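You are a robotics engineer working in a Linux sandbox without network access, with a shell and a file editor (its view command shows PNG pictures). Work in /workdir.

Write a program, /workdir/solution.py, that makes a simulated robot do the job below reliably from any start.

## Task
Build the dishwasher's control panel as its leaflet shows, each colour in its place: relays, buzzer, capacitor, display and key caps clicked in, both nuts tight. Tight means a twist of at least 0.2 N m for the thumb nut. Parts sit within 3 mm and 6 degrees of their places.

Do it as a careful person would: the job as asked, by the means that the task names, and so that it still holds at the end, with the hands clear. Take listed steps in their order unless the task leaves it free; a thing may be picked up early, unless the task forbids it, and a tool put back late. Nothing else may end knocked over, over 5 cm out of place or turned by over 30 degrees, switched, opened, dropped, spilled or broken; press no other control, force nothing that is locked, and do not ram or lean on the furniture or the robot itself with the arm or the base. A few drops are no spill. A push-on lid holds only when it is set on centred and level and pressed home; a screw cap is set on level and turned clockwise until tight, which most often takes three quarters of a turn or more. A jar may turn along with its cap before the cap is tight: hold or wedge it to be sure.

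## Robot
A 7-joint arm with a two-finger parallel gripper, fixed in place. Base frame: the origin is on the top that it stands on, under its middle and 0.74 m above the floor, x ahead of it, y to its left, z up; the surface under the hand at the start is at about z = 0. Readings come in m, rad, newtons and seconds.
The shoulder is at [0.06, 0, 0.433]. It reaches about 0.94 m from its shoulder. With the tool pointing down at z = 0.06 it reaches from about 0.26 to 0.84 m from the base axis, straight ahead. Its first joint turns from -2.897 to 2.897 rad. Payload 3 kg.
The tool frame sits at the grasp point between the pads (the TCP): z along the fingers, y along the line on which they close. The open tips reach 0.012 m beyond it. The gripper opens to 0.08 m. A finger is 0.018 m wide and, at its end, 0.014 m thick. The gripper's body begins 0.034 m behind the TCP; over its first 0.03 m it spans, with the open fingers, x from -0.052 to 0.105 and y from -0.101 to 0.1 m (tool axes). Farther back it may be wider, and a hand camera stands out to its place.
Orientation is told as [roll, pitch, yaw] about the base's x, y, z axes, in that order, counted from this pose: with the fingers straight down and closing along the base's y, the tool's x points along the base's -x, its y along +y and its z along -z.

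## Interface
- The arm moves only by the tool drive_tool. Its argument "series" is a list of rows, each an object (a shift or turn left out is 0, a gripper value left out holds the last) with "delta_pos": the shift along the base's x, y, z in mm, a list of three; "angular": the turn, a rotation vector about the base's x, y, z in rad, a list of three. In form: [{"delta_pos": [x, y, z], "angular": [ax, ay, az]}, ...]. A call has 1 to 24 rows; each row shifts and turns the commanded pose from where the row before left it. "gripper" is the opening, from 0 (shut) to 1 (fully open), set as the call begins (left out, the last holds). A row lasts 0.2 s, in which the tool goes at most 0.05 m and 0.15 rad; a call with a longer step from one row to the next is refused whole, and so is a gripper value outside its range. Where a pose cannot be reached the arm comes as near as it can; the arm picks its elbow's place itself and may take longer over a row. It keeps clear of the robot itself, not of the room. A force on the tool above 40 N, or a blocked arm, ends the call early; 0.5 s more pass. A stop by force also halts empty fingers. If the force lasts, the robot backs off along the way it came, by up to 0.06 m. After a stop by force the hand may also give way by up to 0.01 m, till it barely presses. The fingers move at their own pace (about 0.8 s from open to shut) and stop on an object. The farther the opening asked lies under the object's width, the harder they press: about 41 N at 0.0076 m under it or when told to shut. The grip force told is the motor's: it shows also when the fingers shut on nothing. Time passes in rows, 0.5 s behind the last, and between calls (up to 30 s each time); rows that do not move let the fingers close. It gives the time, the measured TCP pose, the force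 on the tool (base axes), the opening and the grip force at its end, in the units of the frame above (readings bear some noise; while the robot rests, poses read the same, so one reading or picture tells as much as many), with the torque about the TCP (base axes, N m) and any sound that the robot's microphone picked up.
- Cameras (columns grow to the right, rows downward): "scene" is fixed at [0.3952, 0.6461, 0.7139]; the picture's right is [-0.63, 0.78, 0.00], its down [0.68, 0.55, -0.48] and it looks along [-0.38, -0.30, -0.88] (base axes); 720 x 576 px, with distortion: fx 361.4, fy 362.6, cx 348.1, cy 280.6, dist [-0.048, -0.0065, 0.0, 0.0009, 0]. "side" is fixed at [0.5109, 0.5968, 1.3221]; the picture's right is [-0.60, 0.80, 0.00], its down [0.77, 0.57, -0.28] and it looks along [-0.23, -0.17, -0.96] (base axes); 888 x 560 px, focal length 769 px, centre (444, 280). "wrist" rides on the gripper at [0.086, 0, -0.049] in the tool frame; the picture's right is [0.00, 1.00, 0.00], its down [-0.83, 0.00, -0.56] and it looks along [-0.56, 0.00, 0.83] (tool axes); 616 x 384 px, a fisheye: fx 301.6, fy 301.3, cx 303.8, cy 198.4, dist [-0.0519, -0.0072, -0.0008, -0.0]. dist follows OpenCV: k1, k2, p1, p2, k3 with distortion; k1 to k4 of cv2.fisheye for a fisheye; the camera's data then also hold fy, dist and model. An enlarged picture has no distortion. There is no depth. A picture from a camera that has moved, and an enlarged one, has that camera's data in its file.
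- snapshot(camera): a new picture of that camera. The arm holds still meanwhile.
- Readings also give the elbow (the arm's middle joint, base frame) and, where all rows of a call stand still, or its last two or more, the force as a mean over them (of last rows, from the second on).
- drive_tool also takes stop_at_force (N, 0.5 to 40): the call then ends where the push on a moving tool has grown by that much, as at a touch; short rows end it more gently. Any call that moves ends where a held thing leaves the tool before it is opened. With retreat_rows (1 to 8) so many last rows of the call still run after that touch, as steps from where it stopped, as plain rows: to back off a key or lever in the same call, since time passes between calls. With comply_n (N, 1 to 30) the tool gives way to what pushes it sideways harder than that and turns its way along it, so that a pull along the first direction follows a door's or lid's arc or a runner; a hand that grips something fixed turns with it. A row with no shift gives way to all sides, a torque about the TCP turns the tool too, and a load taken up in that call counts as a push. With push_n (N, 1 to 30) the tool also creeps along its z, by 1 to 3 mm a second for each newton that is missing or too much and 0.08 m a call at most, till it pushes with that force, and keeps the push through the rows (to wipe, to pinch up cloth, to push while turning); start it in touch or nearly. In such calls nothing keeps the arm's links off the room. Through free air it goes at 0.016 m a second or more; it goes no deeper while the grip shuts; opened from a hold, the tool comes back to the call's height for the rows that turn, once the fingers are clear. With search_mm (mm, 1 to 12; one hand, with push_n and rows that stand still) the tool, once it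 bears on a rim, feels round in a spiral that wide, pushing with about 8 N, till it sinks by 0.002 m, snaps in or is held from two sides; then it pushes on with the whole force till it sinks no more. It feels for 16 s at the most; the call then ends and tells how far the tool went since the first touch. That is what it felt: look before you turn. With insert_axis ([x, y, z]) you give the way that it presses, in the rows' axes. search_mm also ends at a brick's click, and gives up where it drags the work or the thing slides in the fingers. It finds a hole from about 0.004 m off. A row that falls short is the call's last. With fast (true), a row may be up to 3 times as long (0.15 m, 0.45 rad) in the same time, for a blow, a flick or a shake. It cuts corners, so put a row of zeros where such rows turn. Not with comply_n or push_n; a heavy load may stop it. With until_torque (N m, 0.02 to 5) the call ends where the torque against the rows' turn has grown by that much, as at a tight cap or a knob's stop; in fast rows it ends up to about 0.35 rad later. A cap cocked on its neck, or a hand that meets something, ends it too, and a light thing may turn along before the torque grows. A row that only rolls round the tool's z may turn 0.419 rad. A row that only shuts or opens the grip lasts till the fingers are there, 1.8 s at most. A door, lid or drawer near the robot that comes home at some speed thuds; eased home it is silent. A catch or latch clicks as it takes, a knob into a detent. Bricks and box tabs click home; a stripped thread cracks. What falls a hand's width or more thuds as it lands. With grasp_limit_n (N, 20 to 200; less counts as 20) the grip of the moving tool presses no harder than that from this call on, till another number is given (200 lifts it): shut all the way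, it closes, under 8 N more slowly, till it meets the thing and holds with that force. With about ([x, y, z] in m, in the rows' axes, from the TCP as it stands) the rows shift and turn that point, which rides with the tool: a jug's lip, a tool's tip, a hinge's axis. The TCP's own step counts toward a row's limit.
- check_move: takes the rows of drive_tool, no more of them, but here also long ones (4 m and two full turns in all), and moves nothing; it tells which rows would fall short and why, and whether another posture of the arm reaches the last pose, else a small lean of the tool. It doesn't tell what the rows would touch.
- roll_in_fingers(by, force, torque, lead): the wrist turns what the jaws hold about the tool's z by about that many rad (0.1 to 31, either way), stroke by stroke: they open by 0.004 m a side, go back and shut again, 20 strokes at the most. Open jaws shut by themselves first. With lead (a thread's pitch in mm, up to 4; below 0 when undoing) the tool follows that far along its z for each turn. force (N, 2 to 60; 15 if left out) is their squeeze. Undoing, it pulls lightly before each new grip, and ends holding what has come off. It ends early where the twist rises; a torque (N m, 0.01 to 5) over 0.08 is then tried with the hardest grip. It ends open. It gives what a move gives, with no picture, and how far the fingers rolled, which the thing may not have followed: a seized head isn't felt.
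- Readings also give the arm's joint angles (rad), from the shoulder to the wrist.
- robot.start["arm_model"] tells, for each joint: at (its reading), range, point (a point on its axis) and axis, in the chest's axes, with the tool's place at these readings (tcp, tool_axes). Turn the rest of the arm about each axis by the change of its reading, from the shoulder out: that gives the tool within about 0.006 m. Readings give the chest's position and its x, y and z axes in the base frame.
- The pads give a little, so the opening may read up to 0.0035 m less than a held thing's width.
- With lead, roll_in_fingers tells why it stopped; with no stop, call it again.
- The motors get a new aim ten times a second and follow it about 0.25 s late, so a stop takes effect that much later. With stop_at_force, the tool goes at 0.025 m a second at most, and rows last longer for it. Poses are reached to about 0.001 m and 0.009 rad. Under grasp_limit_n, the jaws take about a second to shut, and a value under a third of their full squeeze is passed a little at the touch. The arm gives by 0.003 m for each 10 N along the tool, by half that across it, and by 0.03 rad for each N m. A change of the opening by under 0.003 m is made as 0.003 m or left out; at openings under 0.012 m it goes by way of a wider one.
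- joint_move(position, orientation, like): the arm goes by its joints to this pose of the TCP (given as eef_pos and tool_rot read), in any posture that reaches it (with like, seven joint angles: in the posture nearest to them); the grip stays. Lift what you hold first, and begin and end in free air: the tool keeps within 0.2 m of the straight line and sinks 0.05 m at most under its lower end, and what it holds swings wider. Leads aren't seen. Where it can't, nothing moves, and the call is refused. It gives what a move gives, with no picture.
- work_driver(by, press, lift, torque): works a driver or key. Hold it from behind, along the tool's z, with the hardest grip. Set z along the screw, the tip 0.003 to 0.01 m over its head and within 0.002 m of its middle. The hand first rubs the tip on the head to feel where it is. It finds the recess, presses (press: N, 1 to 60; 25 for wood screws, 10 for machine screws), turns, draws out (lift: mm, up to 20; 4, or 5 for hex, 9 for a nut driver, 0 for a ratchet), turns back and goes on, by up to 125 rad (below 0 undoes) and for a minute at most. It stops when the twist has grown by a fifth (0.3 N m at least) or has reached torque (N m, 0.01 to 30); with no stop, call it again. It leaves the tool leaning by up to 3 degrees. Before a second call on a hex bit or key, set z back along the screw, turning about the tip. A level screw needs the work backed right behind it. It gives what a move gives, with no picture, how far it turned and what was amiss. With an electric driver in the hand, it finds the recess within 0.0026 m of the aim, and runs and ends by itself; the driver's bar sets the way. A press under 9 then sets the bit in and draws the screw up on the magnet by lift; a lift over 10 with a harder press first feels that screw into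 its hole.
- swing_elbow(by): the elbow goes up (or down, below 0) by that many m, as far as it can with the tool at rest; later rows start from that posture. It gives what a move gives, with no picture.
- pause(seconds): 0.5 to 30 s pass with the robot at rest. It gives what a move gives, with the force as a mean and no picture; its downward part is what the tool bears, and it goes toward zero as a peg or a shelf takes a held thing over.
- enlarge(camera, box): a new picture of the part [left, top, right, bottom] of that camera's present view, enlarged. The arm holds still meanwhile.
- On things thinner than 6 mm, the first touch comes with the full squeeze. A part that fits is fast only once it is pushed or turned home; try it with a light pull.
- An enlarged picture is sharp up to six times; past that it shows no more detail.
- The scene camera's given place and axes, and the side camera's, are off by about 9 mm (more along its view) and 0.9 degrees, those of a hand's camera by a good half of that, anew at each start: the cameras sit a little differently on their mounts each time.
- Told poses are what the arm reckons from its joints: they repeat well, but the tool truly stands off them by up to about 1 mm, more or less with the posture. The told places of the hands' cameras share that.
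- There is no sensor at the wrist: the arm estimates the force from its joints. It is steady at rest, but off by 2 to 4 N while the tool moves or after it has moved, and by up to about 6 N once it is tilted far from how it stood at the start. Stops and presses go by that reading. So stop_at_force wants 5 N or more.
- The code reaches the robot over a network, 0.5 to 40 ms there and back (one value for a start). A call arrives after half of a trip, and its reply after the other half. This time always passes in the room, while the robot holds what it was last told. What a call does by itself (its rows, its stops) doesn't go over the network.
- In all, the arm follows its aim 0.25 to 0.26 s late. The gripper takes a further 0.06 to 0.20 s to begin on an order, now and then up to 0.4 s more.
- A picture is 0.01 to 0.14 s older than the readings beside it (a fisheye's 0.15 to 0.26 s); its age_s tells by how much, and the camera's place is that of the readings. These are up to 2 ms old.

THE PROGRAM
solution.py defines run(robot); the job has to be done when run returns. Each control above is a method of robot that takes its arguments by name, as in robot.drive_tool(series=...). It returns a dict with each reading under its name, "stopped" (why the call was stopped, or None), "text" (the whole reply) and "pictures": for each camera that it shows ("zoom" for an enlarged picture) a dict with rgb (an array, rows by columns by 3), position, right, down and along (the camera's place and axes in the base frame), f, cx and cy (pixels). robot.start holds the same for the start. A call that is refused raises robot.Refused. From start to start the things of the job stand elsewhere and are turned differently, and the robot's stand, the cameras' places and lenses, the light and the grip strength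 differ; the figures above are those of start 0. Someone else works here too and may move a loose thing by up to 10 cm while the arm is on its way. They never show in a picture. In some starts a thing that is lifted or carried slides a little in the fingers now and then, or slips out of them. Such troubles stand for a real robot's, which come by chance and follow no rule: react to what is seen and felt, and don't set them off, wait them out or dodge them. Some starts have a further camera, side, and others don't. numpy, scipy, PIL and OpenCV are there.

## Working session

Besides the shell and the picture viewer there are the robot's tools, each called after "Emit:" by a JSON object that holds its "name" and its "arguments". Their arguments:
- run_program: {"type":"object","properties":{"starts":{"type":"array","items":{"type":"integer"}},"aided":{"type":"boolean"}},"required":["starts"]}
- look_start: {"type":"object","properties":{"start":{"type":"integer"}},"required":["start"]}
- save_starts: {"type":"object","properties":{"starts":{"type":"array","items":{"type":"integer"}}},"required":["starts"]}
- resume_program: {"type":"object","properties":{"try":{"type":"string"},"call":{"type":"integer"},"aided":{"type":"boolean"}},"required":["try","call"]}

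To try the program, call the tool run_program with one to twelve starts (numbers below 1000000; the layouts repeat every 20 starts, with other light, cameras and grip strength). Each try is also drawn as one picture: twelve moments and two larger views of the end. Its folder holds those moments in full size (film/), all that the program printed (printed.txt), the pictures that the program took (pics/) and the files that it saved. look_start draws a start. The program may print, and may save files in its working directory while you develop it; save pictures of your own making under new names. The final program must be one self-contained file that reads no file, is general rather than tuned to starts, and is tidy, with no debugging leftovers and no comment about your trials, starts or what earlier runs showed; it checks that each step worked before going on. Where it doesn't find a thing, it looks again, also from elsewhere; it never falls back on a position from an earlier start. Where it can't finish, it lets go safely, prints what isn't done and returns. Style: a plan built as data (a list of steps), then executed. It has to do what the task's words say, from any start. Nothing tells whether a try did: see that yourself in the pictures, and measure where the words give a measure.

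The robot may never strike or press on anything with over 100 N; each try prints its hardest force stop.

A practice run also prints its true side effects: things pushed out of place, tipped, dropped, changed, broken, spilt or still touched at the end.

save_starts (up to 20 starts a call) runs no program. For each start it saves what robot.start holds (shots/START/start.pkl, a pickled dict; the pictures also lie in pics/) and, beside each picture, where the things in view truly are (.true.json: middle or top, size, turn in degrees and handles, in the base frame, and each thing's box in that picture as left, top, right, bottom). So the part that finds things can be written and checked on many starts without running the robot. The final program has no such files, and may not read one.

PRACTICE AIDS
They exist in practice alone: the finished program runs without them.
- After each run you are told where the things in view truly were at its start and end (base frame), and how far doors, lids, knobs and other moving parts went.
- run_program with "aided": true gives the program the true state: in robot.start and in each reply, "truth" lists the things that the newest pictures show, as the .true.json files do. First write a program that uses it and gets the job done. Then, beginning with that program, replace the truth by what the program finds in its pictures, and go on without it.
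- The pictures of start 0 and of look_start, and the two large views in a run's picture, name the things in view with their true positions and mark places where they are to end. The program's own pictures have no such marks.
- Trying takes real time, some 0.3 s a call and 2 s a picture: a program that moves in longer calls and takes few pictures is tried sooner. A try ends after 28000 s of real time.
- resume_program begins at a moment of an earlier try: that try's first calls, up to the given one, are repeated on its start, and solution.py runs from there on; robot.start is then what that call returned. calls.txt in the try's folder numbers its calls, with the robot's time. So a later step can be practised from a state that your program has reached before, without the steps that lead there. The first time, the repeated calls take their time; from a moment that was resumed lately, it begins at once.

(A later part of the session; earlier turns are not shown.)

```bash
cd /workdir; ls; ls src; wc -l src/* solution.py; cat src/k_work.py
```

```text
dev
pics
runs
shots
solution.py
src
start0
a_geom.py
b_kin.py
c_route.py
d_arm.py
e_view.py
f_things.py
g_find.py
h_scene.py
i_plan.py
j_eyes.py
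k_work.py
z_main.py
   151 src/a_geom.py
    99 src/b_kin.py
   117 src/c_route.py
    76 src/d_arm.py
   244 src/e_view.py
   125 src/f_things.py
   253 src/g_find.py
    91 src/h_scene.py
   285 src/i_plan.py
   230 src/j_eyes.py
   390 src/k_work.py
    48 src/z_main.py
  2082 solution.py
  4191 total


# ---------------------------------------------------------------- handling parts

TOUCH = 8.0
SNAP_FORCE = 30.0
NUT_OPENING = 0.034
NUT_TORQUE = 0.3
TIGHT_PLAY = 35 * DEG
MOST_TURNING = 65.0
DARINGS = np.array([0, 0, 0, 0, 0, 0.7, 0.7, 1.4, 1.4, 2, 2]) * MM


class Fitter(Worker):
    """Takes parts, turns them upright and mounts them."""

    def refit(self, part):
        """Trues the poses of a lying part and its neighbours by a close picture; tells whether it lies as was thought."""
        if part.kind.small and part.aloft():
            return True
        old, view = part.pose, self.picture()
        seen = self.find_small([view], 0.11, np.r_[old[:2, 3], 0])
        if not part.kind.small:
            play = [0.004, 0.004, 0.0003, 0, 0, 0.02] + part.tumbled * np.array([0, 0, 0.002, 0.02, 0.02, 0])
            pose, match = fit(part.kind.shape, [self.screens(view, part)], old, play, 0.008)
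            part.score = match
            if match > 0.45:
                part.pose, seen = pose, [part]
        note('refit', part.name, part.score if part in seen else 0, between(old, part.pose), view=view, shapes=[(part.kind.shape, part.pose)])
        way, spin = between(old, part.pose)
        hidden = part.kind.small and view.sees(carry(old, part.kind.points)).mean() < 0.4
        if part not in seen and not hidden:
            part.lose()
        elif norm(way) < 0.008 and norm(spin) < 0.2:
            return True
        self.planner.barred.append(self.arm.aim)
        return False

    def reach(self, stance):
        self.travel(stance.q)
        if not self.arm.can_slide(stance.tool):
            self.planner.barred.append(stance.tool)
            raise Trouble('the arm cannot go down there')

    def take(self, part, move):
        """Grips the part as planned and lifts it; tells False if the part was not as expected."""
        self.arm.jaws(move.width + JAW_PLAY + 0.003)
        self.reach(move.pick)
        if not self.refit(part):
            return False
        tool = part.pose @ move.grasp
        hover = shift(*(move.pick.hover - move.pick.tool)[:3, 3]) @ tool
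        obstacles = self.scene.obstacles(*[part] * part.kind.small) + TABLE
        for play in (0.012, 0.008, JAW_PLAY):
            gap = self.planner.body(move.width + play).clearance(blend(hover, tool, np.linspace(0, 1, 6)), obstacles).min()
            if gap > LEAST_GAP:
                break
        if gap < 0:
            return False
        self.arm.jaws(move.width + play)
        self.slide(hover)
        self.way_out = hover
        if not self.slide(tool, 0.003, stop_at_force=TOUCH) and norm(between(self.arm.pose, tool)[0]) > 0.002:
            self.planner.barred.append(tool)
            part.lose()
            raise Trouble(f'the hand met something on its way to the {part.name}')
        self.arm.jaws(0)
        note('grip', part.name, self.arm.gap, move.width, between(tool, self.arm.pose))
        grasp = inverse(part.pose) @ self.arm.pose @ shift(y=-(inverse(tool) @ self.arm.pose)[Y, 3])
        if self.arm.gap < move.width - 0.0025 and abs(move.grasp[:3, Y]).max() < 0.97:
            grasp = squared(part.kind, grasp, self.arm.gap)
        if abs(self.arm.gap + 0.001 - np.ptp(part.kind.held_points @ grasp[:3, Y])) > 0.0028:
            part.lose()
            raise Trouble(f'the grip on the {part.name} is not as planned')
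        self.held, self.grasp, self.width = part, grasp, self.arm.gap
        self.lift(part, tool, hover)
        return True

    def lift(self, part, tool, hover):
        """Lifts the gripped part; one that is stuck is let go again, to be pulled a little harder in another grip."""
        pose = self.arm.pose @ inverse(self.grasp)
        self.lie = settled(part.kind, pose)
        self.slide(hover, 0.0015 if part.aloft() else 0.005, stop_at_force=part.pull)
        if 'force' in self.arm.stopped:
            note('stuck', part.name, part.pull, between(tool, self.arm.pose), self.arm.force)
            part.pull = min(part.pull + 5, SNAP_FORCE)
            self.planner.barred.append(tool)
            self.slide(tool, 0.002, stop_at_force=TOUCH)
            self.let_go(pose)
            raise Trouble(f'the {part.name} is stuck')
        self.way_out = None

    def see_grasp(self, view):
        """Trues the pose of the held part in the fingers, taking it to have slid only if the picture clearly says so."""
        part, best = self.held, (0.45, self.held.pose)
        self.screens(view, part)
        doubts = np.arange(3) * (0.1 if part.kind.small else 0.05)
        for doubt, (along, down, spin) in zip(doubts, ((0.1, 0.3, 0.001), (1.5, 3, 0.001), (4, 5, 0.15))):
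            play = [along * MM, 0.5 * MM, down * MM, 0.003, spin, 0.003]
            pose, match = fit(part.kind.shape, [view], part.pose, play, 0.002 + 1.5 * down * MM, self.arm.pose)
            note('  grasp', doubt, match, between(inverse(self.grasp), inverse(self.arm.pose) @ pose))
            if match - doubt > best[0]:
                best = (match - doubt, pose)
        note('in hand', part.name, best[0], between(inverse(self.grasp), inverse(self.arm.pose) @ best[1]), view=view, shapes=[(part.kind.shape, best[1])])
        sight = (best[1][:3, 3] - view.eye) / norm(best[1][:3, 3] - view.eye)
        depths = np.linspace(-0.008, 0.008, 81)
        ways = (best[1] - part.pose)[:3, 3] + np.outer(depths, sight)
        ways -= np.outer(ways @ self.arm.pose[:3, Y], self.arm.pose[:3, Y])
        oddness = ((norm(ways[:, :2]) / 0.8) ** 2 + (ways[:, Z] / np.where(ways[:, Z] < 0, 2, 0.7)) ** 2
                   + (depths * norm(part.kind.points).max() / 0.04) ** 2)
        part.pose = shift(*(part.pose - best[1])[:3, 3] + ways[np.argmin(oddness)]) @ best[1]
        self.grasp = inverse(part.pose) @ self.arm.pose

    def let_go(self, pose):
        """Opens the fingers a little and leaves the held part at this pose."""
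        part, self.held = self.held, None
        part.pose = pose
        self.arm.jaws(self.arm.gap + JAW_PLAY + 0.001)
        self.back_off()

    def back_off(self):
        if self.way_out is not None:
            way_out, self.way_out = self.way_out, None
            self.slide(way_out, 0.006)

    def set_down(self, place):
        """Carries the held part to a stance on the table and leaves it there."""
        part = self.held
        self.reach(place)
        view = self.picture()
        self.see_grasp(view)
        self.find_small([view], 0.11, place.tool[:3, 3] * [1, 1, 0])
        landed = part.kind.grounded(place.tool @ inverse(self.grasp))
        if self.body().clearance(place.tool[None], self.scene.obstacles(part))[0] < 0:
            raise Trouble(f'the spot for the {part.name} is taken')
        self.way_out = place.hover
        self.slide(shift(z=-0.001) @ landed @ self.grasp, 0.002, stop_at_force=TOUCH)
        note('set down', part.name, self.arm.stopped[:20], between(landed, part.pose), round(np.arccos(abs(part.pose[Z, :3]).max()) / DEG))
        if part.pose[Z, 3] > landed[Z, 3] + 0.006:
            self.planner.barred.append(place.tool)
            raise Trouble(f'the {part.name} met something on its way down')
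        pose = settled(part.kind, part.pose)
        if pose[Z, Z] < -0.9 and part.ends_alike():
            pose = pose @ turn(X, np.pi)
        self.let_go(pose)

    def shift_part(self, part, move):
        if self.take(part, move):
            self.set_down(move.place)

    def rake(self, part, rake):
        self.arm.jaws(rake.opening)
        self.reach(rake.start)
        old = part.pose
        if not self.refit(part):
            return
        tool = shift(*(part.pose - old)[:3, 3]) @ rake.start.tool
        self.way_out = rake.start.hover
        if not self.slide(tool, 0.003, stop_at_force=TOUCH) and not rake.on_top:
            self.planner.barred.append(tool)
            raise Trouble(f'the fingers found no room behind the {part.name}')
        if rake.on_top:
            self.slide(shift(z=-0.008) @ tool, 0.001, stop_at_force=TOUCH)
            tool = shift(z=-0.0015) @ self.arm.pose
            self.slide(tool)
        self.slide(shift(*rake.stroke) @ tool, 0.003, stop_at_force=15)
        note('rake', part.name, rake.on_top, rake.opening, rake.stroke * 1000, between(tool, self.arm.pose), self.arm.force)
        part.pose = shift(*(self.arm.pose - tool)[:2, 3]) @ part.pose
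        rise = (rake.start.hover - rake.start.tool)[:3, 3]
        self.way_out = shift(*rise - 0.003 * rake.stroke / norm(rake.stroke)) @ self.arm.pose
        self.back_off()
        part.lose()

    def make_way(self, part, plan):
        """Does one thing toward a grip that suits the part's seat."""
        planner = self.planner
        lying = part.pose[Z, Z] < 0.9
        move = lying and planner.to_stand(part) or part.kind.small and planner.aside(part)
        if move:
            return self.shift_part(part, move)
        near = sorted((other for other in self.scene.loose() if other is not part and other.pose is not None),
                      key=lambda other: part.boxes().distance(other.pose[:3, 3]).min())[:4]
        for count in range(1, len(near) + 1):
            if plan(near[:count]) or part.kind.small and planner.aside(part, near[:count]):
                move = planner.aside(near[count - 1])
                if move:
                    return self.shift_part(near[count - 1], move)
        old, chosen = part.pose, None
        for rake in list(itertools.islice(planner.rakes(part), 12)):
            part.pose = shift(*0.8 * rake.stroke) @ old
            works = plan(near) or planner.aside(part, near)
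            part.pose, chosen = old, rake if works or not chosen else chosen
            if works:
                break
        if chosen is None:
            return planner.barred.clear()
        swept = shift(*np.outer(np.linspace(0, 1, 6), chosen.stroke).T)
        for other in near:
            move = part.boxes().clearance(swept, other.boxes()).min() < 0.002 and planner.aside(other)
            if move:
                return self.shift_part(other, move)
        return self.rake(part, chosen)

    def bring(self, part, lifts, rises):
        """Takes the part and holds it over its seat; gives the transfer."""
        plan = lambda without=(): self.planner.to_seat(part, lifts, rises, without)
        for daring in DARINGS:
            self.planner.daring = daring
            if part.pose is None:
                self.locate(part)
            move = None if part.kind.small and part.aloft() else plan()
            if move is None:
                self.make_way(part, plan)
            elif self.take(part, move):
                self.planner.daring, self.arm.snapped = 0.0, False
                self.reach(move.place)
                return move
        raise Trouble(f'the {part.name} could not be brought to its seat')

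    def line_up(self, part, move):
        """Looks at the held part; gives its pose at its seat."""
        self.see_grasp(self.picture())
        self.grasp = self.grasp @ shift(x=-part.kind.parallax)
        seat = self.scene.panel @ part.seat
        return seat @ turn(Z, heading(inverse(seat) @ move.goal))

    def hover_at(self, pose):
        """Brings the held part to this pose, which is then the way out."""
        self.slide(pose @ self.grasp)
        self.way_out = self.arm.aim

    def feel_in(self, search):
        """Pushes the held part lightly down and feels round for its seat; tells whether something held it."""
        self.arm.call('drive_tool', series=still(3), push_n=10, search_mm=search, insert_axis=[0, 0, -1], stop_at_force=25)
        self.arm.aim = self.arm.pose
        note('feel', self.arm.stopped[18:60], self.arm.force)
        self.check_grip()
        return bool(self.arm.stopped)

    def lower(self, seat, lift, entry):
        """Lowers the held part till it is by the lift short of its seat, or at least past the entry's height."""
        part, goal = self.held, shift(z=lift - 0.001) @ seat
        for search in (3, 5, None):
            self.slide(goal @ self.grasp, 0.002, stop_at_force=TOUCH)
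            note('lower', part.name, lift, self.arm.stopped[:20], between(seat, part.pose), self.arm.force)
            if self.arm.snapped or part.pose[Z, 3] - seat[Z, 3] < entry:
                return
            if search:
                above = shift(z=0.004) @ self.arm.pose
                if self.feel_in(search):
                    goal = shift(z=(goal - part.pose)[Z, 3]) @ part.pose
                else:
                    self.slide(shift(z=(above - self.arm.pose)[Z, 3]) @ self.arm.pose)
                    self.slide(above)
                    goal = shift(*self.planner.chance.normal(size=2) * 0.6 * MM) @ goal
        self.planner.shunned.append(self.arm.pose)
        raise Trouble(f'the {part.name} does not go into its place')

    def inspect(self, part, play):
        """The pose at which a picture shows a part near its seat, or None."""
        view = self.screens(self.picture(), part)
        pose, match = fit(part.kind.shape, [view], part.pose, play, 0.005, self.scene.panel)
        note('seated', part.name, match, between(self.scene.panel @ part.seat, pose), view=view, shapes=[(part.kind.shape, pose)])
        return pose if match > 0.45 else None

    def lower_onto_studs(self, part):
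        entry = STUD_TOP * MM - part.seat[Z, 3] - (0.024 if part.kind is FASCIA else 0)
        rise = STUD_TOP * MM - part.seat[Z, 3] + 0.01
        move = self.bring(part, (0, 0.003), (rise,))
        seat = self.line_up(part, move)
        lift, side_step = (move.goal - seat)[Z, 3], self.planner.side_step(part)
        self.hover_at(shift(z=lift + rise) @ side_step @ seat)
        for step in (side_step, np.eye(4)):
            if not self.slide(shift(z=entry + 0.0025) @ step @ seat @ self.grasp, 0.002, stop_at_force=TOUCH):
                raise Trouble(f'the {part.name} met something over the studs')
        note('low', between(seat, part.pose))
        self.lower(seat, lift, lift + 0.004)
        self.let_go(seat)
        pose = self.inspect(part, [0.001, 0.001, 0.003, 0.01, 0.01, 0.005])
        if pose is None or abs(carry(pose, part.kind.points) - carry(seat, part.kind.points)).max() > 0.0035:
            part.pose, part.tumbled = seat if pose is None else pose, True
            raise Trouble(f'the {part.name} does not lie flat in its place')

    def insert(self, part):
        """Sets the part into its socket."""
        is_cap = part.kind is KEY_CAP
        move = self.bring(part, (0.008, 0.004, 0) if is_cap else (0, 0.003), (0.028, 0.022))
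        seat = self.line_up(part, move)
        lift = (move.goal - self.scene.panel @ part.seat)[Z, 3]
        self.hover_at(shift(z=lift + (move.place.hover - move.place.tool)[Z, 3]) @ seat)
        self.lower(seat, lift, 0.013 if is_cap else 0.0038)
        note('down', between(seat, part.pose), self.arm.snapped)
        part.in_seat = True
        self.let_go(seat)

    def click_in(self, part):
        if not part.in_seat:
            self.insert(part)
        if not self.arm.snapped:
            self.press(part)
        note('clicked', part.name, self.arm.snapped, truth_of(self, part))
        if not self.arm.snapped:
            part.top_known, part.tumbled, part.in_seat = True, True, False
            if not part.kind.mark:
                part.pose = part.pose @ turn(X, np.pi)
            raise Trouble(f'the {part.name} does not click in this way round')

    def press(self, part):
        """Presses a part home with the shut fingers' tips."""
        top = carry(part.pose, part.kind.points)[:, Z].max()
        yaws, tilts = (v.ravel() for v in np.meshgrid(np.arange(12) * np.pi / 6, TILTS[:7]))
        edges = shift(9 * MM * np.sign(tilts), 0, -TIP)
        tools = shift(*part.pose[:2, 3], top) @ turn(Z, heading(self.scene.panel) + yaws) @ turn(Y, tilts) @ DOWN @ edges
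        self.planner.postures = {}
        stance = self.planner.best_stance(tools, 3 * abs(tilts) + abs(np.sin(yaws)), hand(0), self.scene.obstacles(part),
                                          lambda tool: np.outer((0.03, 0.022), UP))
        if stance is None:
            raise Trouble(f'the {part.name} cannot be pressed')
        self.arm.jaws(0)
        self.reach(stance)
        self.way_out = stance.hover
        self.slide(shift(z=0.006) @ stance.tool, 0.003, stop_at_force=TOUCH)
        self.slide(shift(z=-0.012) @ stance.tool, 0.0007, stop_at_force=SNAP_FORCE)
        note('press', self.arm.stopped[:60], between(stance.tool, self.arm.pose), self.arm.force)
        self.back_off()

    def twist(self, part, start, angle, torque, spin_step=0.135):
        """One clockwise stroke on the nut between the fingers; tells whether the twist soon rose by the torque."""
        self.arm.jaws(0)
        if not 0.022 < self.arm.gap < 0.029:
            part.lose()
            raise Trouble(f'the {part.name} is not between the fingers')
        self.arm.slide(shift(z=-0.0015) @ start @ turn(Z, angle), spin_step=spin_step, until_torque=torque)
        rose = 'torque grew' in self.arm.stopped and norm(between(start, self.arm.pose)[1]) < TIGHT_PLAY
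        note('twist', rose, between(start, self.arm.pose), self.arm.gap, self.arm.force)
        self.arm.jaws(NUT_OPENING)
        self.arm.slide(start)
        return rose

    def screw_on(self, part):
        if not part.in_seat:
            move = self.bring(part, (0.006,), (0.028, 0.02))
            seat = self.line_up(part, move)
            self.hover_at(shift(z=0.024) @ seat)
            self.lower(seat, 0.003, 0.0105)
            self.let_go(seat)
            part.in_seat = True
        stance, angle = self.planner.turning(part, part.pose[:3, 3] + 0.0115 * UP)
        self.arm.jaws(NUT_OPENING)
        self.reach(stance)
        self.way_out = stance.hover
        self.slide(stance.tool, 0.002, stop_at_force=TOUCH)
        rises = []
        while sum(rises[-4:]) < 3 and rises.count(False) * angle < MOST_TURNING:
            rises.append(self.twist(part, stance.tool, angle, NUT_TORQUE))
        self.twist(part, stance.tool, min(angle, 1.4), 2 * NUT_TORQUE, 0.06)
        self.back_off()
        pose = self.inspect(part, [0.0003, 0.0003, 0.004, 0, 0, 0])
        note('nut', ''.join(str(int(r)) for r in rises), truth_of(self, part))
        if pose is None:
            part.lose()
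        if pose is None or pose[Z, 3] - part.pose[Z, 3] > 0.002:
            raise Trouble(f'the {part.name} is not screwed down')

    def unload(self, part):
        """Puts the held part down on a free spot, or, if none can be reached, on what is under it."""
        for _ in range(2):
            place = self.planner.unloading(part, self.grasp, self.width, self.lie)
            if place:
                return self.set_down(place)
            self.planner.barred.clear()
        self.way_out = self.arm.aim
        self.slide(shift(z=-part.pose[Z, 3]) @ self.arm.aim, 0.002, stop_at_force=TOUCH)
        self.let_go(part.pose)
        part.tumbled = True
        part.lose()

    def recover(self):
        """Gets the hand free, and puts down what it holds."""
        self.planner.daring = 0.0
        if self.way_out is not None and not self.held:
            self.arm.jaws(self.arm.gap + JAW_PLAY)
        self.back_off()
        if self.held:
            self.unload(self.held)

    def withdraw(self):
        """Takes the hand well up and away from the work."""
        if self.scene.panel is not None:
            self.look_at(self.scene.panel[:3, 3], 0.3)
```

```bash
cd /workdir; cat src/j_eyes.py src/z_main.py src/f_things.py
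```

```text
# ---------------------------------------------------------------- moving about and looking

EMPTY_GAP = 8 * MM
SEARCH_SPOTS = np.array([(-380, 150, 0), (-380, -100, 0), (-120, -120, 0), (120, -120, 0), (380, -50, 0), (380, 220, 0),
                         (120, 140, 0), (-120, 140, 0), (420, 300, 0), (-380, 290, 0)]) * MM


class Worker:
    """Moves the hand through the room and keeps the scene up to date."""

    def __init__(self, robot, parts):
        self.arm = Arm(robot)
        self.scene = Scene(parts)
        self.planner = Planner(self.scene, self.arm)
        self.correction = np.eye(4)
        self.held = self.grasp = self.width = self.lie = None
        self.way_out = None
        height, width = robot.start['pictures']['wrist']['rgb'].shape[:2]
        self.zoom = [(width - height) // 2 + 6, 13, (width + height) // 2 - 8, height - 1]
        self.lens = inverse(self.arm.pose) @ camera_pose(robot.start['pictures']['wrist'])

    def body(self):
        load = self.held.kind.shape.boxes.at(inverse(self.grasp)) if self.held else NOTHING
        return hand(self.arm.gap) + load

    def check_grip(self):
        """Keeps track of the held part, which may have turned in the fingers or left them."""
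        part, gone = self.held, 'left the tool' in self.arm.stopped
        if not part:
            return
        if not gone and self.arm.gap < self.width - 0.0025:
            stopped = self.arm.stopped
            self.arm.jaws(0)
            self.arm.stopped, self.width, gone = stopped, self.arm.gap, self.arm.gap < EMPTY_GAP
            self.grasp = squared(part.kind, self.grasp, self.arm.gap)
            note('turned in hand', part.name, self.arm.gap)
        part.pose = self.arm.pose @ inverse(self.grasp)
        if gone:
            self.held, part.tumbled = None, True
            part.lose()
            raise Trouble(f'the {part.name} slipped out of the fingers')

    def travel(self, q):
        stops = route(self.arm.q, q, self.body(), self.scene.obstacles(self.held), self.held and self.held.kind.small)
        try:
            if stops is None:
                raise Blocked('there is no free way')
            for stop in stops:
                for _ in range(30):
                    pieces = int(abs((stop - self.arm.q) * JOINT_WEIGHTS ** 0.5).max() / 0.9) + 1
                    there = self.arm.swing(self.arm.q + (stop - self.arm.q) / pieces) and pieces == 1
                    self.check_grip()
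                    if there or self.arm.stopped:
                        break
                if self.arm.stopped or norm(between(self.arm.pose, tool_pose(stop))[0]) > 0.005:
                    raise Blocked('the arm was held up on its way')
        except Blocked:
            self.planner.barred.append(tool_pose(q))
            raise

    def slide(self, goal, step=0.01, **options):
        whole_way = self.arm.slide(goal, step, **options)
        self.check_grip()
        return whole_way

    def screens(self, view, *without):
        """The view, with all that may hide things in it but the small loose parts and the ones named."""
        small = [part for part in self.scene.loose() if part.kind.small and part is not self.held]
        view.screens = hand(view.gap)[:9].at(view.tool) + self.scene.obstacles(*small, *without)
        return view

    def picture(self, wide=False):
        self.arm.call('pause', seconds=0.5)
        self.check_grip()
        if wide:
            picture = self.arm.call('snapshot', camera='wrist')['pictures']['wrist']
        else:
            picture = self.arm.call('enlarge', camera='wrist', box=self.zoom)['pictures']['zoom']
        return self.screens(View(picture, self.arm.pose, self.arm.gap, self.correction))

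    def look_at(self, target, distance, side=0.0, lean=0.1, wide=False):
        """A picture of the target from about this side and lean of the line of sight, or None."""
        obstacles, options = self.scene.obstacles(self.held), []
        for more_side, more_lean, share in itertools.product((0, 0.5, -0.5, 1, -1), (0, -0.2, -0.4, -0.65, 0.2), (1, 1.25)):
            yaw = np.arctan2(*outward(target)[1::-1]) + side + more_side
            camera = (shift(*target) @ turn(Z, yaw) @ turn(Y, -lean - more_lean) @ DOWN @ turn(Z, np.pi / 2)
                      @ shift(z=-distance * share))
            options.append((abs(more_side) + 1.5 * abs(more_lean) + share, camera))
        for _, camera in sorted(options, key=lambda option: option[0]):
            tool = camera @ inverse(self.lens)
            if (self.body().clearance(tool[None], obstacles + TABLE)[0] > 0.02
                    and not STAND.hide(target[None], camera[:3, 3], -0.012)[0]):
                found = best_posture([tool], obstacles, self.arm.q)
                if found and found[0] < 3:
                    try:
                        self.travel(found[1][0])
                    except Blocked:
                        continue
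                    return self.picture(wide)
        return None

    def look_round(self, target, spread, lean):
        views = [self.look_at(target, 0.27, *way) for way in ((0, -0.2), (-spread, lean), (spread, lean))]
        return [view for view in views if view]

    def find_housing(self):
        start = np.arctan2(*outward(self.arm.pose[:3, 3])[1::-1])
        for swing in (0, 0.6, -0.6, 1.2, -1.2):
            tool = shift(SHOULDER[X]) @ turn(Z, wrap(start + swing)) @ shift(0.33, 0, 0.42) @ turn(Y, 0.5) @ DOWN
            found = best_posture([tool], STAND, self.arm.q)
            if not found:
                continue
            self.travel(found[1][0])
            view = self.picture(wide=True)
            top = TopView(view, view.eye * [1, 1, 0], 0.65, 0.004)
            dark = (top.shades[..., 0] - 0.8 * top.shades[..., 2] < -0.6) & top.seen
            for score, pose in find_slabs(top, dark, (0.305, 0.125), 1):
                if score > 0.55:
                    self.scene.panel = pose if pose[:3, Y] @ pose[:3, 3] > 0 else pose @ turn(Z, np.pi)
                    return view
        raise Trouble('the housing was not found')

    def survey(self):
        """Finds the housing, trues the camera on it, and finds the leaflet and the parts."""
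        scene = self.scene
        scene.panel = scene.leaflet = None
        scan = self.find_housing()
        overviews = [self.look_at(carry(scene.panel, np.array([[x, 0.05, 0]]))[0], 0.42) for x in (-0.33, 0, 0.33)]
        overviews = [view for view in overviews if view]
        views = overviews + self.look_round(scene.panel[:3, 3] + 0.02 * UP, 1.5, 0.15)
        for view in views:
            view.screens = hand(view.gap)[:9].at(view.tool) + STAND
        for _ in range(2):
            scene.panel, self.correction, share = calibrate(views, scene.panel, self.correction)
        if share < 0.75:
            raise Trouble('the housing was not seen clearly')
        scan.correct(self.correction)
        leaflet, match = fit(LEAFLET, overviews, scene.panel @ LEAFLET_PLACE, [0.02, 0.02, 0, 0, 0, 0.01], 0.04, scene.panel)
        scene.leaflet = leaflet if match > 0.5 else None
        scene.table_shade = np.median([TopView(view, view.focus(), 0.2, 0.004).table for view in overviews], 0)
        for part in scene.parts:
            if not part.kind.small:
                self.find_large(part, views + [scan])
        self.find_small(overviews, 0.33)
        for spot in carry(scene.panel, SEARCH_SPOTS):
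            if all(part.pose is not None for part in scene.parts):
                break
            self.search(spot, 0.36)

    def top_view(self, view, centre, half, cell, *without):
        self.screens(view, *without).screens += HOUSING_BULK.at(self.scene.panel)
        return TopView(view, centre, half, cell, self.scene.table_shade)

    def find_large(self, part, views):
        best, tried = 0.25, []
        for view in views:
            top = self.top_view(view, view.focus(), 0.5, 0.004, part)
            for _, slab in find_slabs(top, top.member(part.colour), 2 * part.kind.shape.boxes.halves[0, :2], 2):
                if all(norm(slab - other).max() > 0.03 for other in tried):
                    tried.append(slab)
                    for guess in (slab, slab @ turn(Z, np.pi)):
                        seeing = [self.screens(other, part) for other in views]
                        pose, match = fit(part.kind.shape, seeing, guess, [0.012, 0.012, 0, 0, 0, 0.05], 0.02)
                        if part.tumbled:
                            pose, match = propped(part.kind.shape, seeing, pose, match)
                        if match > best:
                            best, part.pose = match, pose
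            if best > 0.3:
                break

    def find_small(self, views, half, centre=None):
        """Gives each loose small part the pose of the best sighting that fits it; tells which were seen."""
        parts = [part for part in self.scene.loose() if part.kind.small and part is not self.held and not part.aloft()]
        found = []
        for view in views:
            top = self.top_view(view, view.focus() if centre is None else centre, half, CELL)
            for colour in sorted({part.colour for part in parts}):
                alike = [part for part in parts if part.colour == colour]
                found += [(*sighting, colour, view) for sighting in top.sightings(colour, alike)]
        taken, seen = [], []
        for score, kind, pose, colour, view in sorted(found, key=lambda f: -f[0]):
            if any(norm(pose[:2, 3] - place) < 0.02 for place in taken):
                continue
            taken.append(pose[:2, 3])
            away = lambda part: 0.06 if part.pose is None else norm(part.pose[:2, 3] - pose[:2, 3])
            alike = [part for part in parts if (part.kind, part.colour) == (kind, colour) and part not in seen]
            part = min(alike, key=away, default=None)
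            if part and score > (0.58 if away(part) < 0.015 else 0.64 if part.pose is None else 0.76):
                if away(part) > 0.004 or abs(part.pose[Z, :3] @ pose[Z, :3]) < 0.9: note('sight', part.name, score, pose[:3, 3] * 1000, pose[Z, :3], view=view if len(views) == 1 else None, shapes=[(kind.shape, pose)])
                if kind is not NUT:
                    pose, part.sureness = right_way_up(kind, pose, view, part.pose, part.sureness * (away(part) < 0.015))
                part.pose = pose
                part.score = score
                seen.append(part)
        return seen

    def search(self, place, distance, side=0.0):
        view = self.look_at(place, distance, side, 0.3)
        if view:
            for part in self.scene.loose():
                if part.pose is None and not part.kind.small:
                    self.find_large(part, [view, self.picture(wide=True)])
            self.find_small([view], 0.9 * distance)

    def search_ledges(self, part, place, least_score):
        spots = self.scene.ledges(place)
        if part.kind.small and len(spots):
            views = self.look_round(spots[:200].mean(0), *self.planner.chance.uniform((0.9, 0.3), (1.7, 0.5)))
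            score, pose = fallen_pose(part, views, spots, self.scene.panel @ part.seat, self.scene.table_shade)
            dump_fallen(part, views, spots, pose)
            if score > least_score:
                part.pose = pose if part.kind is NUT else right_way_up(part.kind, pose, views[0], None, 0)[0]

    def locate(self, part):
        """Looks for a part where it was last seen, on the things there, all over the table and on the panel."""
        panel = self.scene.panel
        place = panel[:3, 3] if part.last_place is None else part.last_place
        chance = self.planner.chance
        spots = carry(panel, SEARCH_SPOTS * chance.uniform(0.8, 1.35, SEARCH_SPOTS.shape))
        looks = [(self.search, place, 0.24 if part.kind.small else 0.36), (self.search_ledges, part, place, 0.72),
                 (self.search, place, 0.3, chance.choice((-1.3, 1.3))),
                 *((self.search, spot, 0.36, chance.uniform(-1, 1)) for spot in spots[np.argsort(norm(spots - place))]),
                 (self.search_ledges, part, panel[:3, 3], 0.6), (self.search_ledges, part, place, 0.45)]
        for look, *arguments in looks:
            if part.pose is None:
                look(*arguments)
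        if part.pose is None:
            raise Trouble(f'the {part.name} was not found')


# ---------------------------------------------------------------- the job

def seat(x, y, z):
    return shift(x * MM, y * MM, z * MM)


PLAN = [
    (Fitter.lower_onto_studs, 'circuit board', BOARD, 'green', seat(0, 0, 18)),
    *((Fitter.click_in, f'{colour} relay', RELAY, colour, seat(*place, 31))
      for colour, place in zip(('black', 'blue', 'orange'), RELAYS)),
    (Fitter.click_in, 'buzzer', BUZZER, 'black', seat(46, 21, 28.5)),
    (Fitter.click_in, 'capacitor', CAPACITOR, 'red', seat(83, 21, 31)),
    (Fitter.click_in, 'display', DISPLAY, 'black', seat(*WINDOW, 32.5)),
    (Fitter.lower_onto_studs, 'fascia', FASCIA, 'white', seat(0, 0, 24)),
    *((Fitter.screw_on, f'{side} nut', NUT, 'yellow', seat(*place, 57.5)) for side, place in zip(('left', 'right'), STUDS)),
    *((Fitter.click_in, f'{colour} key cap', KEY_CAP, colour, seat(*place, 47.3))
      for colour, place in zip(('red', 'white', 'yellow', 'purple', 'green'), KEYS)),
]
ATTEMPTS = 24


def attempt(fitter, action, *arguments):
    """Tries an action till it works; tells whether it did."""
    for _ in range(ATTEMPTS):
        try:
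            fitter.recover()
            action(fitter, *arguments)
            return True
        except Trouble as trouble:
            print(f'Setback: {trouble}.')
    return False


def run(robot):
    parts = [Part(*step[1:]) for step in PLAN]
    fitter = Fitter(robot, parts)
    start_notes(fitter)
    if attempt(fitter, Fitter.survey):
        after_survey(fitter)
        for (action, *_), part in zip(PLAN, parts):
            part.mounted = attempt(fitter, action, part)
            if not part.mounted:
                break
    attempt(fitter, Fitter.withdraw)
    missing = [part.name for part in parts if not part.mounted]
    print('Not mounted: ' + ', '.join(missing) if missing else 'The control panel is built.')


# ---------------------------------------------------------------- the things (mm, in the panel's axes)

STUDS = ((-118, -4), (118, 18))
STUD_TOP = 63.5
KEYS = [(-22 + 30 * k, -23) for k in range(5)]
WINDOW = (-72, -23)
RELAYS = [(-94 + 30 * k, 21) for k in range(3)]


def block(x, y, length, width, z0, z1):
    return x - length / 2, x + length / 2, y - width / 2, y + width / 2, z0, z1


HOUSING = Drawing(
    Boxes.spanning(block(0, 0, 300, 120, 0, 5.8), *(block(0, s * 48.5, 270, 3, 0, 24) for s in (-1, 1)),
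                   *(block(s * 133.5, 0, 3, 100, 0, 24) for s in (-1, 1)),
                   *(block(0, s * 36, 200, 6, 0, 18) for s in (-1, 1)), *(block(*s, 8, 8, 0, STUD_TOP) for s in STUDS)),
    np.vstack([frame(0, 0, 300, 120, 5.8, 8), frame(0, 0, 270, 100, 24, 8), frame(0, 0, 264, 94, 24, 8),
               *(frame(0, s * 36, 200, 6, 18, 10) for s in (-1, 1)),
               *(ring(*s, 3, STUD_TOP, 16) for s in STUDS), *(ring(*s, 8, 18, 16) for s in STUDS)]))
HOUSING_BULK = HOUSING.boxes + Boxes.spanning(block(0, 0, 270, 100, 0, 24))
BOARD_DRAWING = Drawing(
    Boxes.spanning(block(0, 0, 256, 88, 0, 2.5), block(4, 17, 26, 28, 0, 23.7), block(-64, 21, 85, 33, 0, 7.5),
                   block(*WINDOW, 55, 27, 0, 8.6), block(46, 21, 27, 27, 0, 7.5), block(83, 21, 19, 19, 0, 9.6),
                   *(block(*key, 14, 12, 0, 14.5) for key in KEYS)),
    np.vstack([frame(0, 0, 256, 88, 2.5, 8), frame(4, 17, 26, 28, 23.7), *(ring(*s, 4.7, 2.5) for s in STUDS),
               *(frame(*key, 14, 12, 14.5) for key in KEYS), ring(46, 21, 11.3, 7.5), ring(46, 21, 13.85, 7.5),
               ring(83, 21, 7.3, 9.6), ring(83, 21, 9.85, 9.6),
               *(frame(*relay, 20.8 + w, 28.8 + w, 7.5) for relay in RELAYS for w in (0, 4)),
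               *(frame(*WINDOW, 50.8 + w, 22.8 + w, 8.6) for w in (0, 4))]))
FASCIA_DRAWING = Drawing(
    Boxes.spanning(block(0, 0, 270, 100, 0, 27), block(0, 16, 80, 14, 0, 41)),
    np.vstack([frame(0, 0, 270, 99.6, 27, 8), frame(0, 0, 270, 99.6, 0, 12), frame(0, 15.6, 78.8, 14.2, 41),
               frame(*WINDOW, 48, 19.2, 27), *(frame(*key, 21.2, 17.2, 27, 4) for key in KEYS),
               *(ring(*s, 4.5, 27) for s in STUDS)]))


def rounded_box(size, edge):
    half = np.array(size) / 2
    tips = np.vstack([np.eye(3), (1 - np.eye(3)) * 0.5 ** 0.5, np.full((1, 3), 3 ** -0.5)])
    hull = (CORNERS[:, None] * (half - edge + edge * tips)).reshape(-1, 3)
    return Solid(Boxes(np.eye(4)[None], half[None] * MM), hull * MM)


def turned(*profile):
    """A solid of revolution from (radius, z) pairs."""
    half = abs(np.array(profile)).max(0)[[0, 0, 1]]
    return Solid(Boxes(np.eye(4)[None], half[None] * MM), np.vstack([ring(0, 0, r, z, 32)[:, :3] for r, z in profile]))


def grid(xs, ys, z):
    return np.array([(x, y, z) for x in xs for y in ys]) * MM


def upright(pose):
    return abs(pose[Z, Z]) > 0.9


@dataclass(eq=False)
class Kind:
    """A kind of part.

    spins is the number of turns about z at which it fits its seat, ups its axes that may point up when
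    it lies, the usual one first, grip the box that the pads may hold, mark the brighter and the
    darker points that tell how it lies, and parallax how far along the tool's x it sits off its
    outline when it is held.
    """
    shape: object
    spins: int
    ups: tuple = (Z,)
    grip: Boxes = None
    mark: tuple = None
    parallax: float = 0.7 * MM

    def __post_init__(self):
        self.round = self.spins > 2
        self.small = isinstance(self.shape, Solid)
        self.grip = self.grip or self.shape.boxes
        self.points = self.shape.hull if self.small else self.shape.boxes.corners().reshape(-1, 3)
        self.held_points = self.points if self.small else self.grip.corners()[0]
        lies = {X: turn(Y, np.pi / 2), Y: turn(X, np.pi / 2), Z: np.eye(4)}
        self.rests = [self.grounded(lies[up]) for up in self.ups]

    def grounded(self, pose):
        """The pose raised or lowered till the part touches the table."""
        return shift(z=-carry(pose, self.points)[..., Z].min(-1)) @ pose

    def lookalikes(self, pose):
        """The pose, and the one that is rolled onto the next long side or, for a nut, turned over."""
        along = int(np.argmax(self.shape.boxes.halves[0]))
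        if self is NUT:
            return [pose, pose @ turn(X, np.pi)]
        if self.round or abs(pose[Z, along]) > 0.5:
            return [pose]
        rolled = pose @ turn(along, np.pi / 2)
        return [pose, shift(z=(self.grounded(rolled) - self.grounded(pose))[Z, 3]) @ rolled]


def dot(inner, outer, z):
    return ring(0, 0, inner, z, 12)[:, :3], ring(0, 0, outer, z, 12)[:, :3]


def core(z0, z1):
    return Boxes.spanning(block(0, 0, 6, 6, z0, z1))


BOARD = Kind(BOARD_DRAWING, 1, grip=Boxes.spanning(block(4, 17, 26, 28, 2.5, 23.7)), parallax=0)
FASCIA = Kind(FASCIA_DRAWING, 1, grip=Boxes.spanning(block(0, 16, 80, 15, 27, 41)), parallax=0)
RELAY = Kind(rounded_box((20, 28, 21), 1), 2, (Z, X, Y))
KEY_CAP = Kind(rounded_box((20, 16, 28), 1.5), 2, (Y, X, Z))
DISPLAY = Kind(rounded_box((50, 22, 24), 0.3), 1, (Z, Y, X),
               mark=(grid(np.arange(2, 6), (-5.6, 0, 5.6), 12), grid(np.arange(2, 6), (-8.6, 8.6), 12)))
BUZZER = Kind(turned((11, 7.5), (10.5, 8), (11, -7.5), (10.5, -8)), 24, (Z, Y), core(-8, 8), dot(0.7, 6, 8))
CAPACITOR = Kind(turned((5.5, 10.5), (7, 9), (7, -9), (5.5, -10.5)), 24, (Y, Z), core(-9, 9), dot(2.5, 6.4, 10.3))
NUT = Kind(turned((13.3, 7.5), (13.3, -0.5), (8, -7.5)), 24, (Z, Y), core(-0.5, 7.5), parallax=-1 * MM)

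LEAFLET_SLOPE = turn(X, 54 * DEG)
LEAFLET = Drawing(Boxes.spanning((-210, 210, 0, 327, -150, 0)).at(LEAFLET_SLOPE),
                  frame(0, 163.5, 420, 327, 0, 8) @ np.kron(np.eye(2), LEAFLET_SLOPE[:3, :3].T))
LEAFLET_PLACE = shift(0, 0.234)
WALLS = Boxes.spanning((-1500, 1500, 436, 900, 0, 120), (-1500, 1500, 410, 900, 120, 1500),
                       (-1200, -592, -900, 900, 0, 120), (-1200, -565, -900, 900, 120, 1500))
OTHER_WORK = Boxes.spanning((580, 1500, -400, 900, 0, 150), (525, 580, -120, 60, 0, 25))
```

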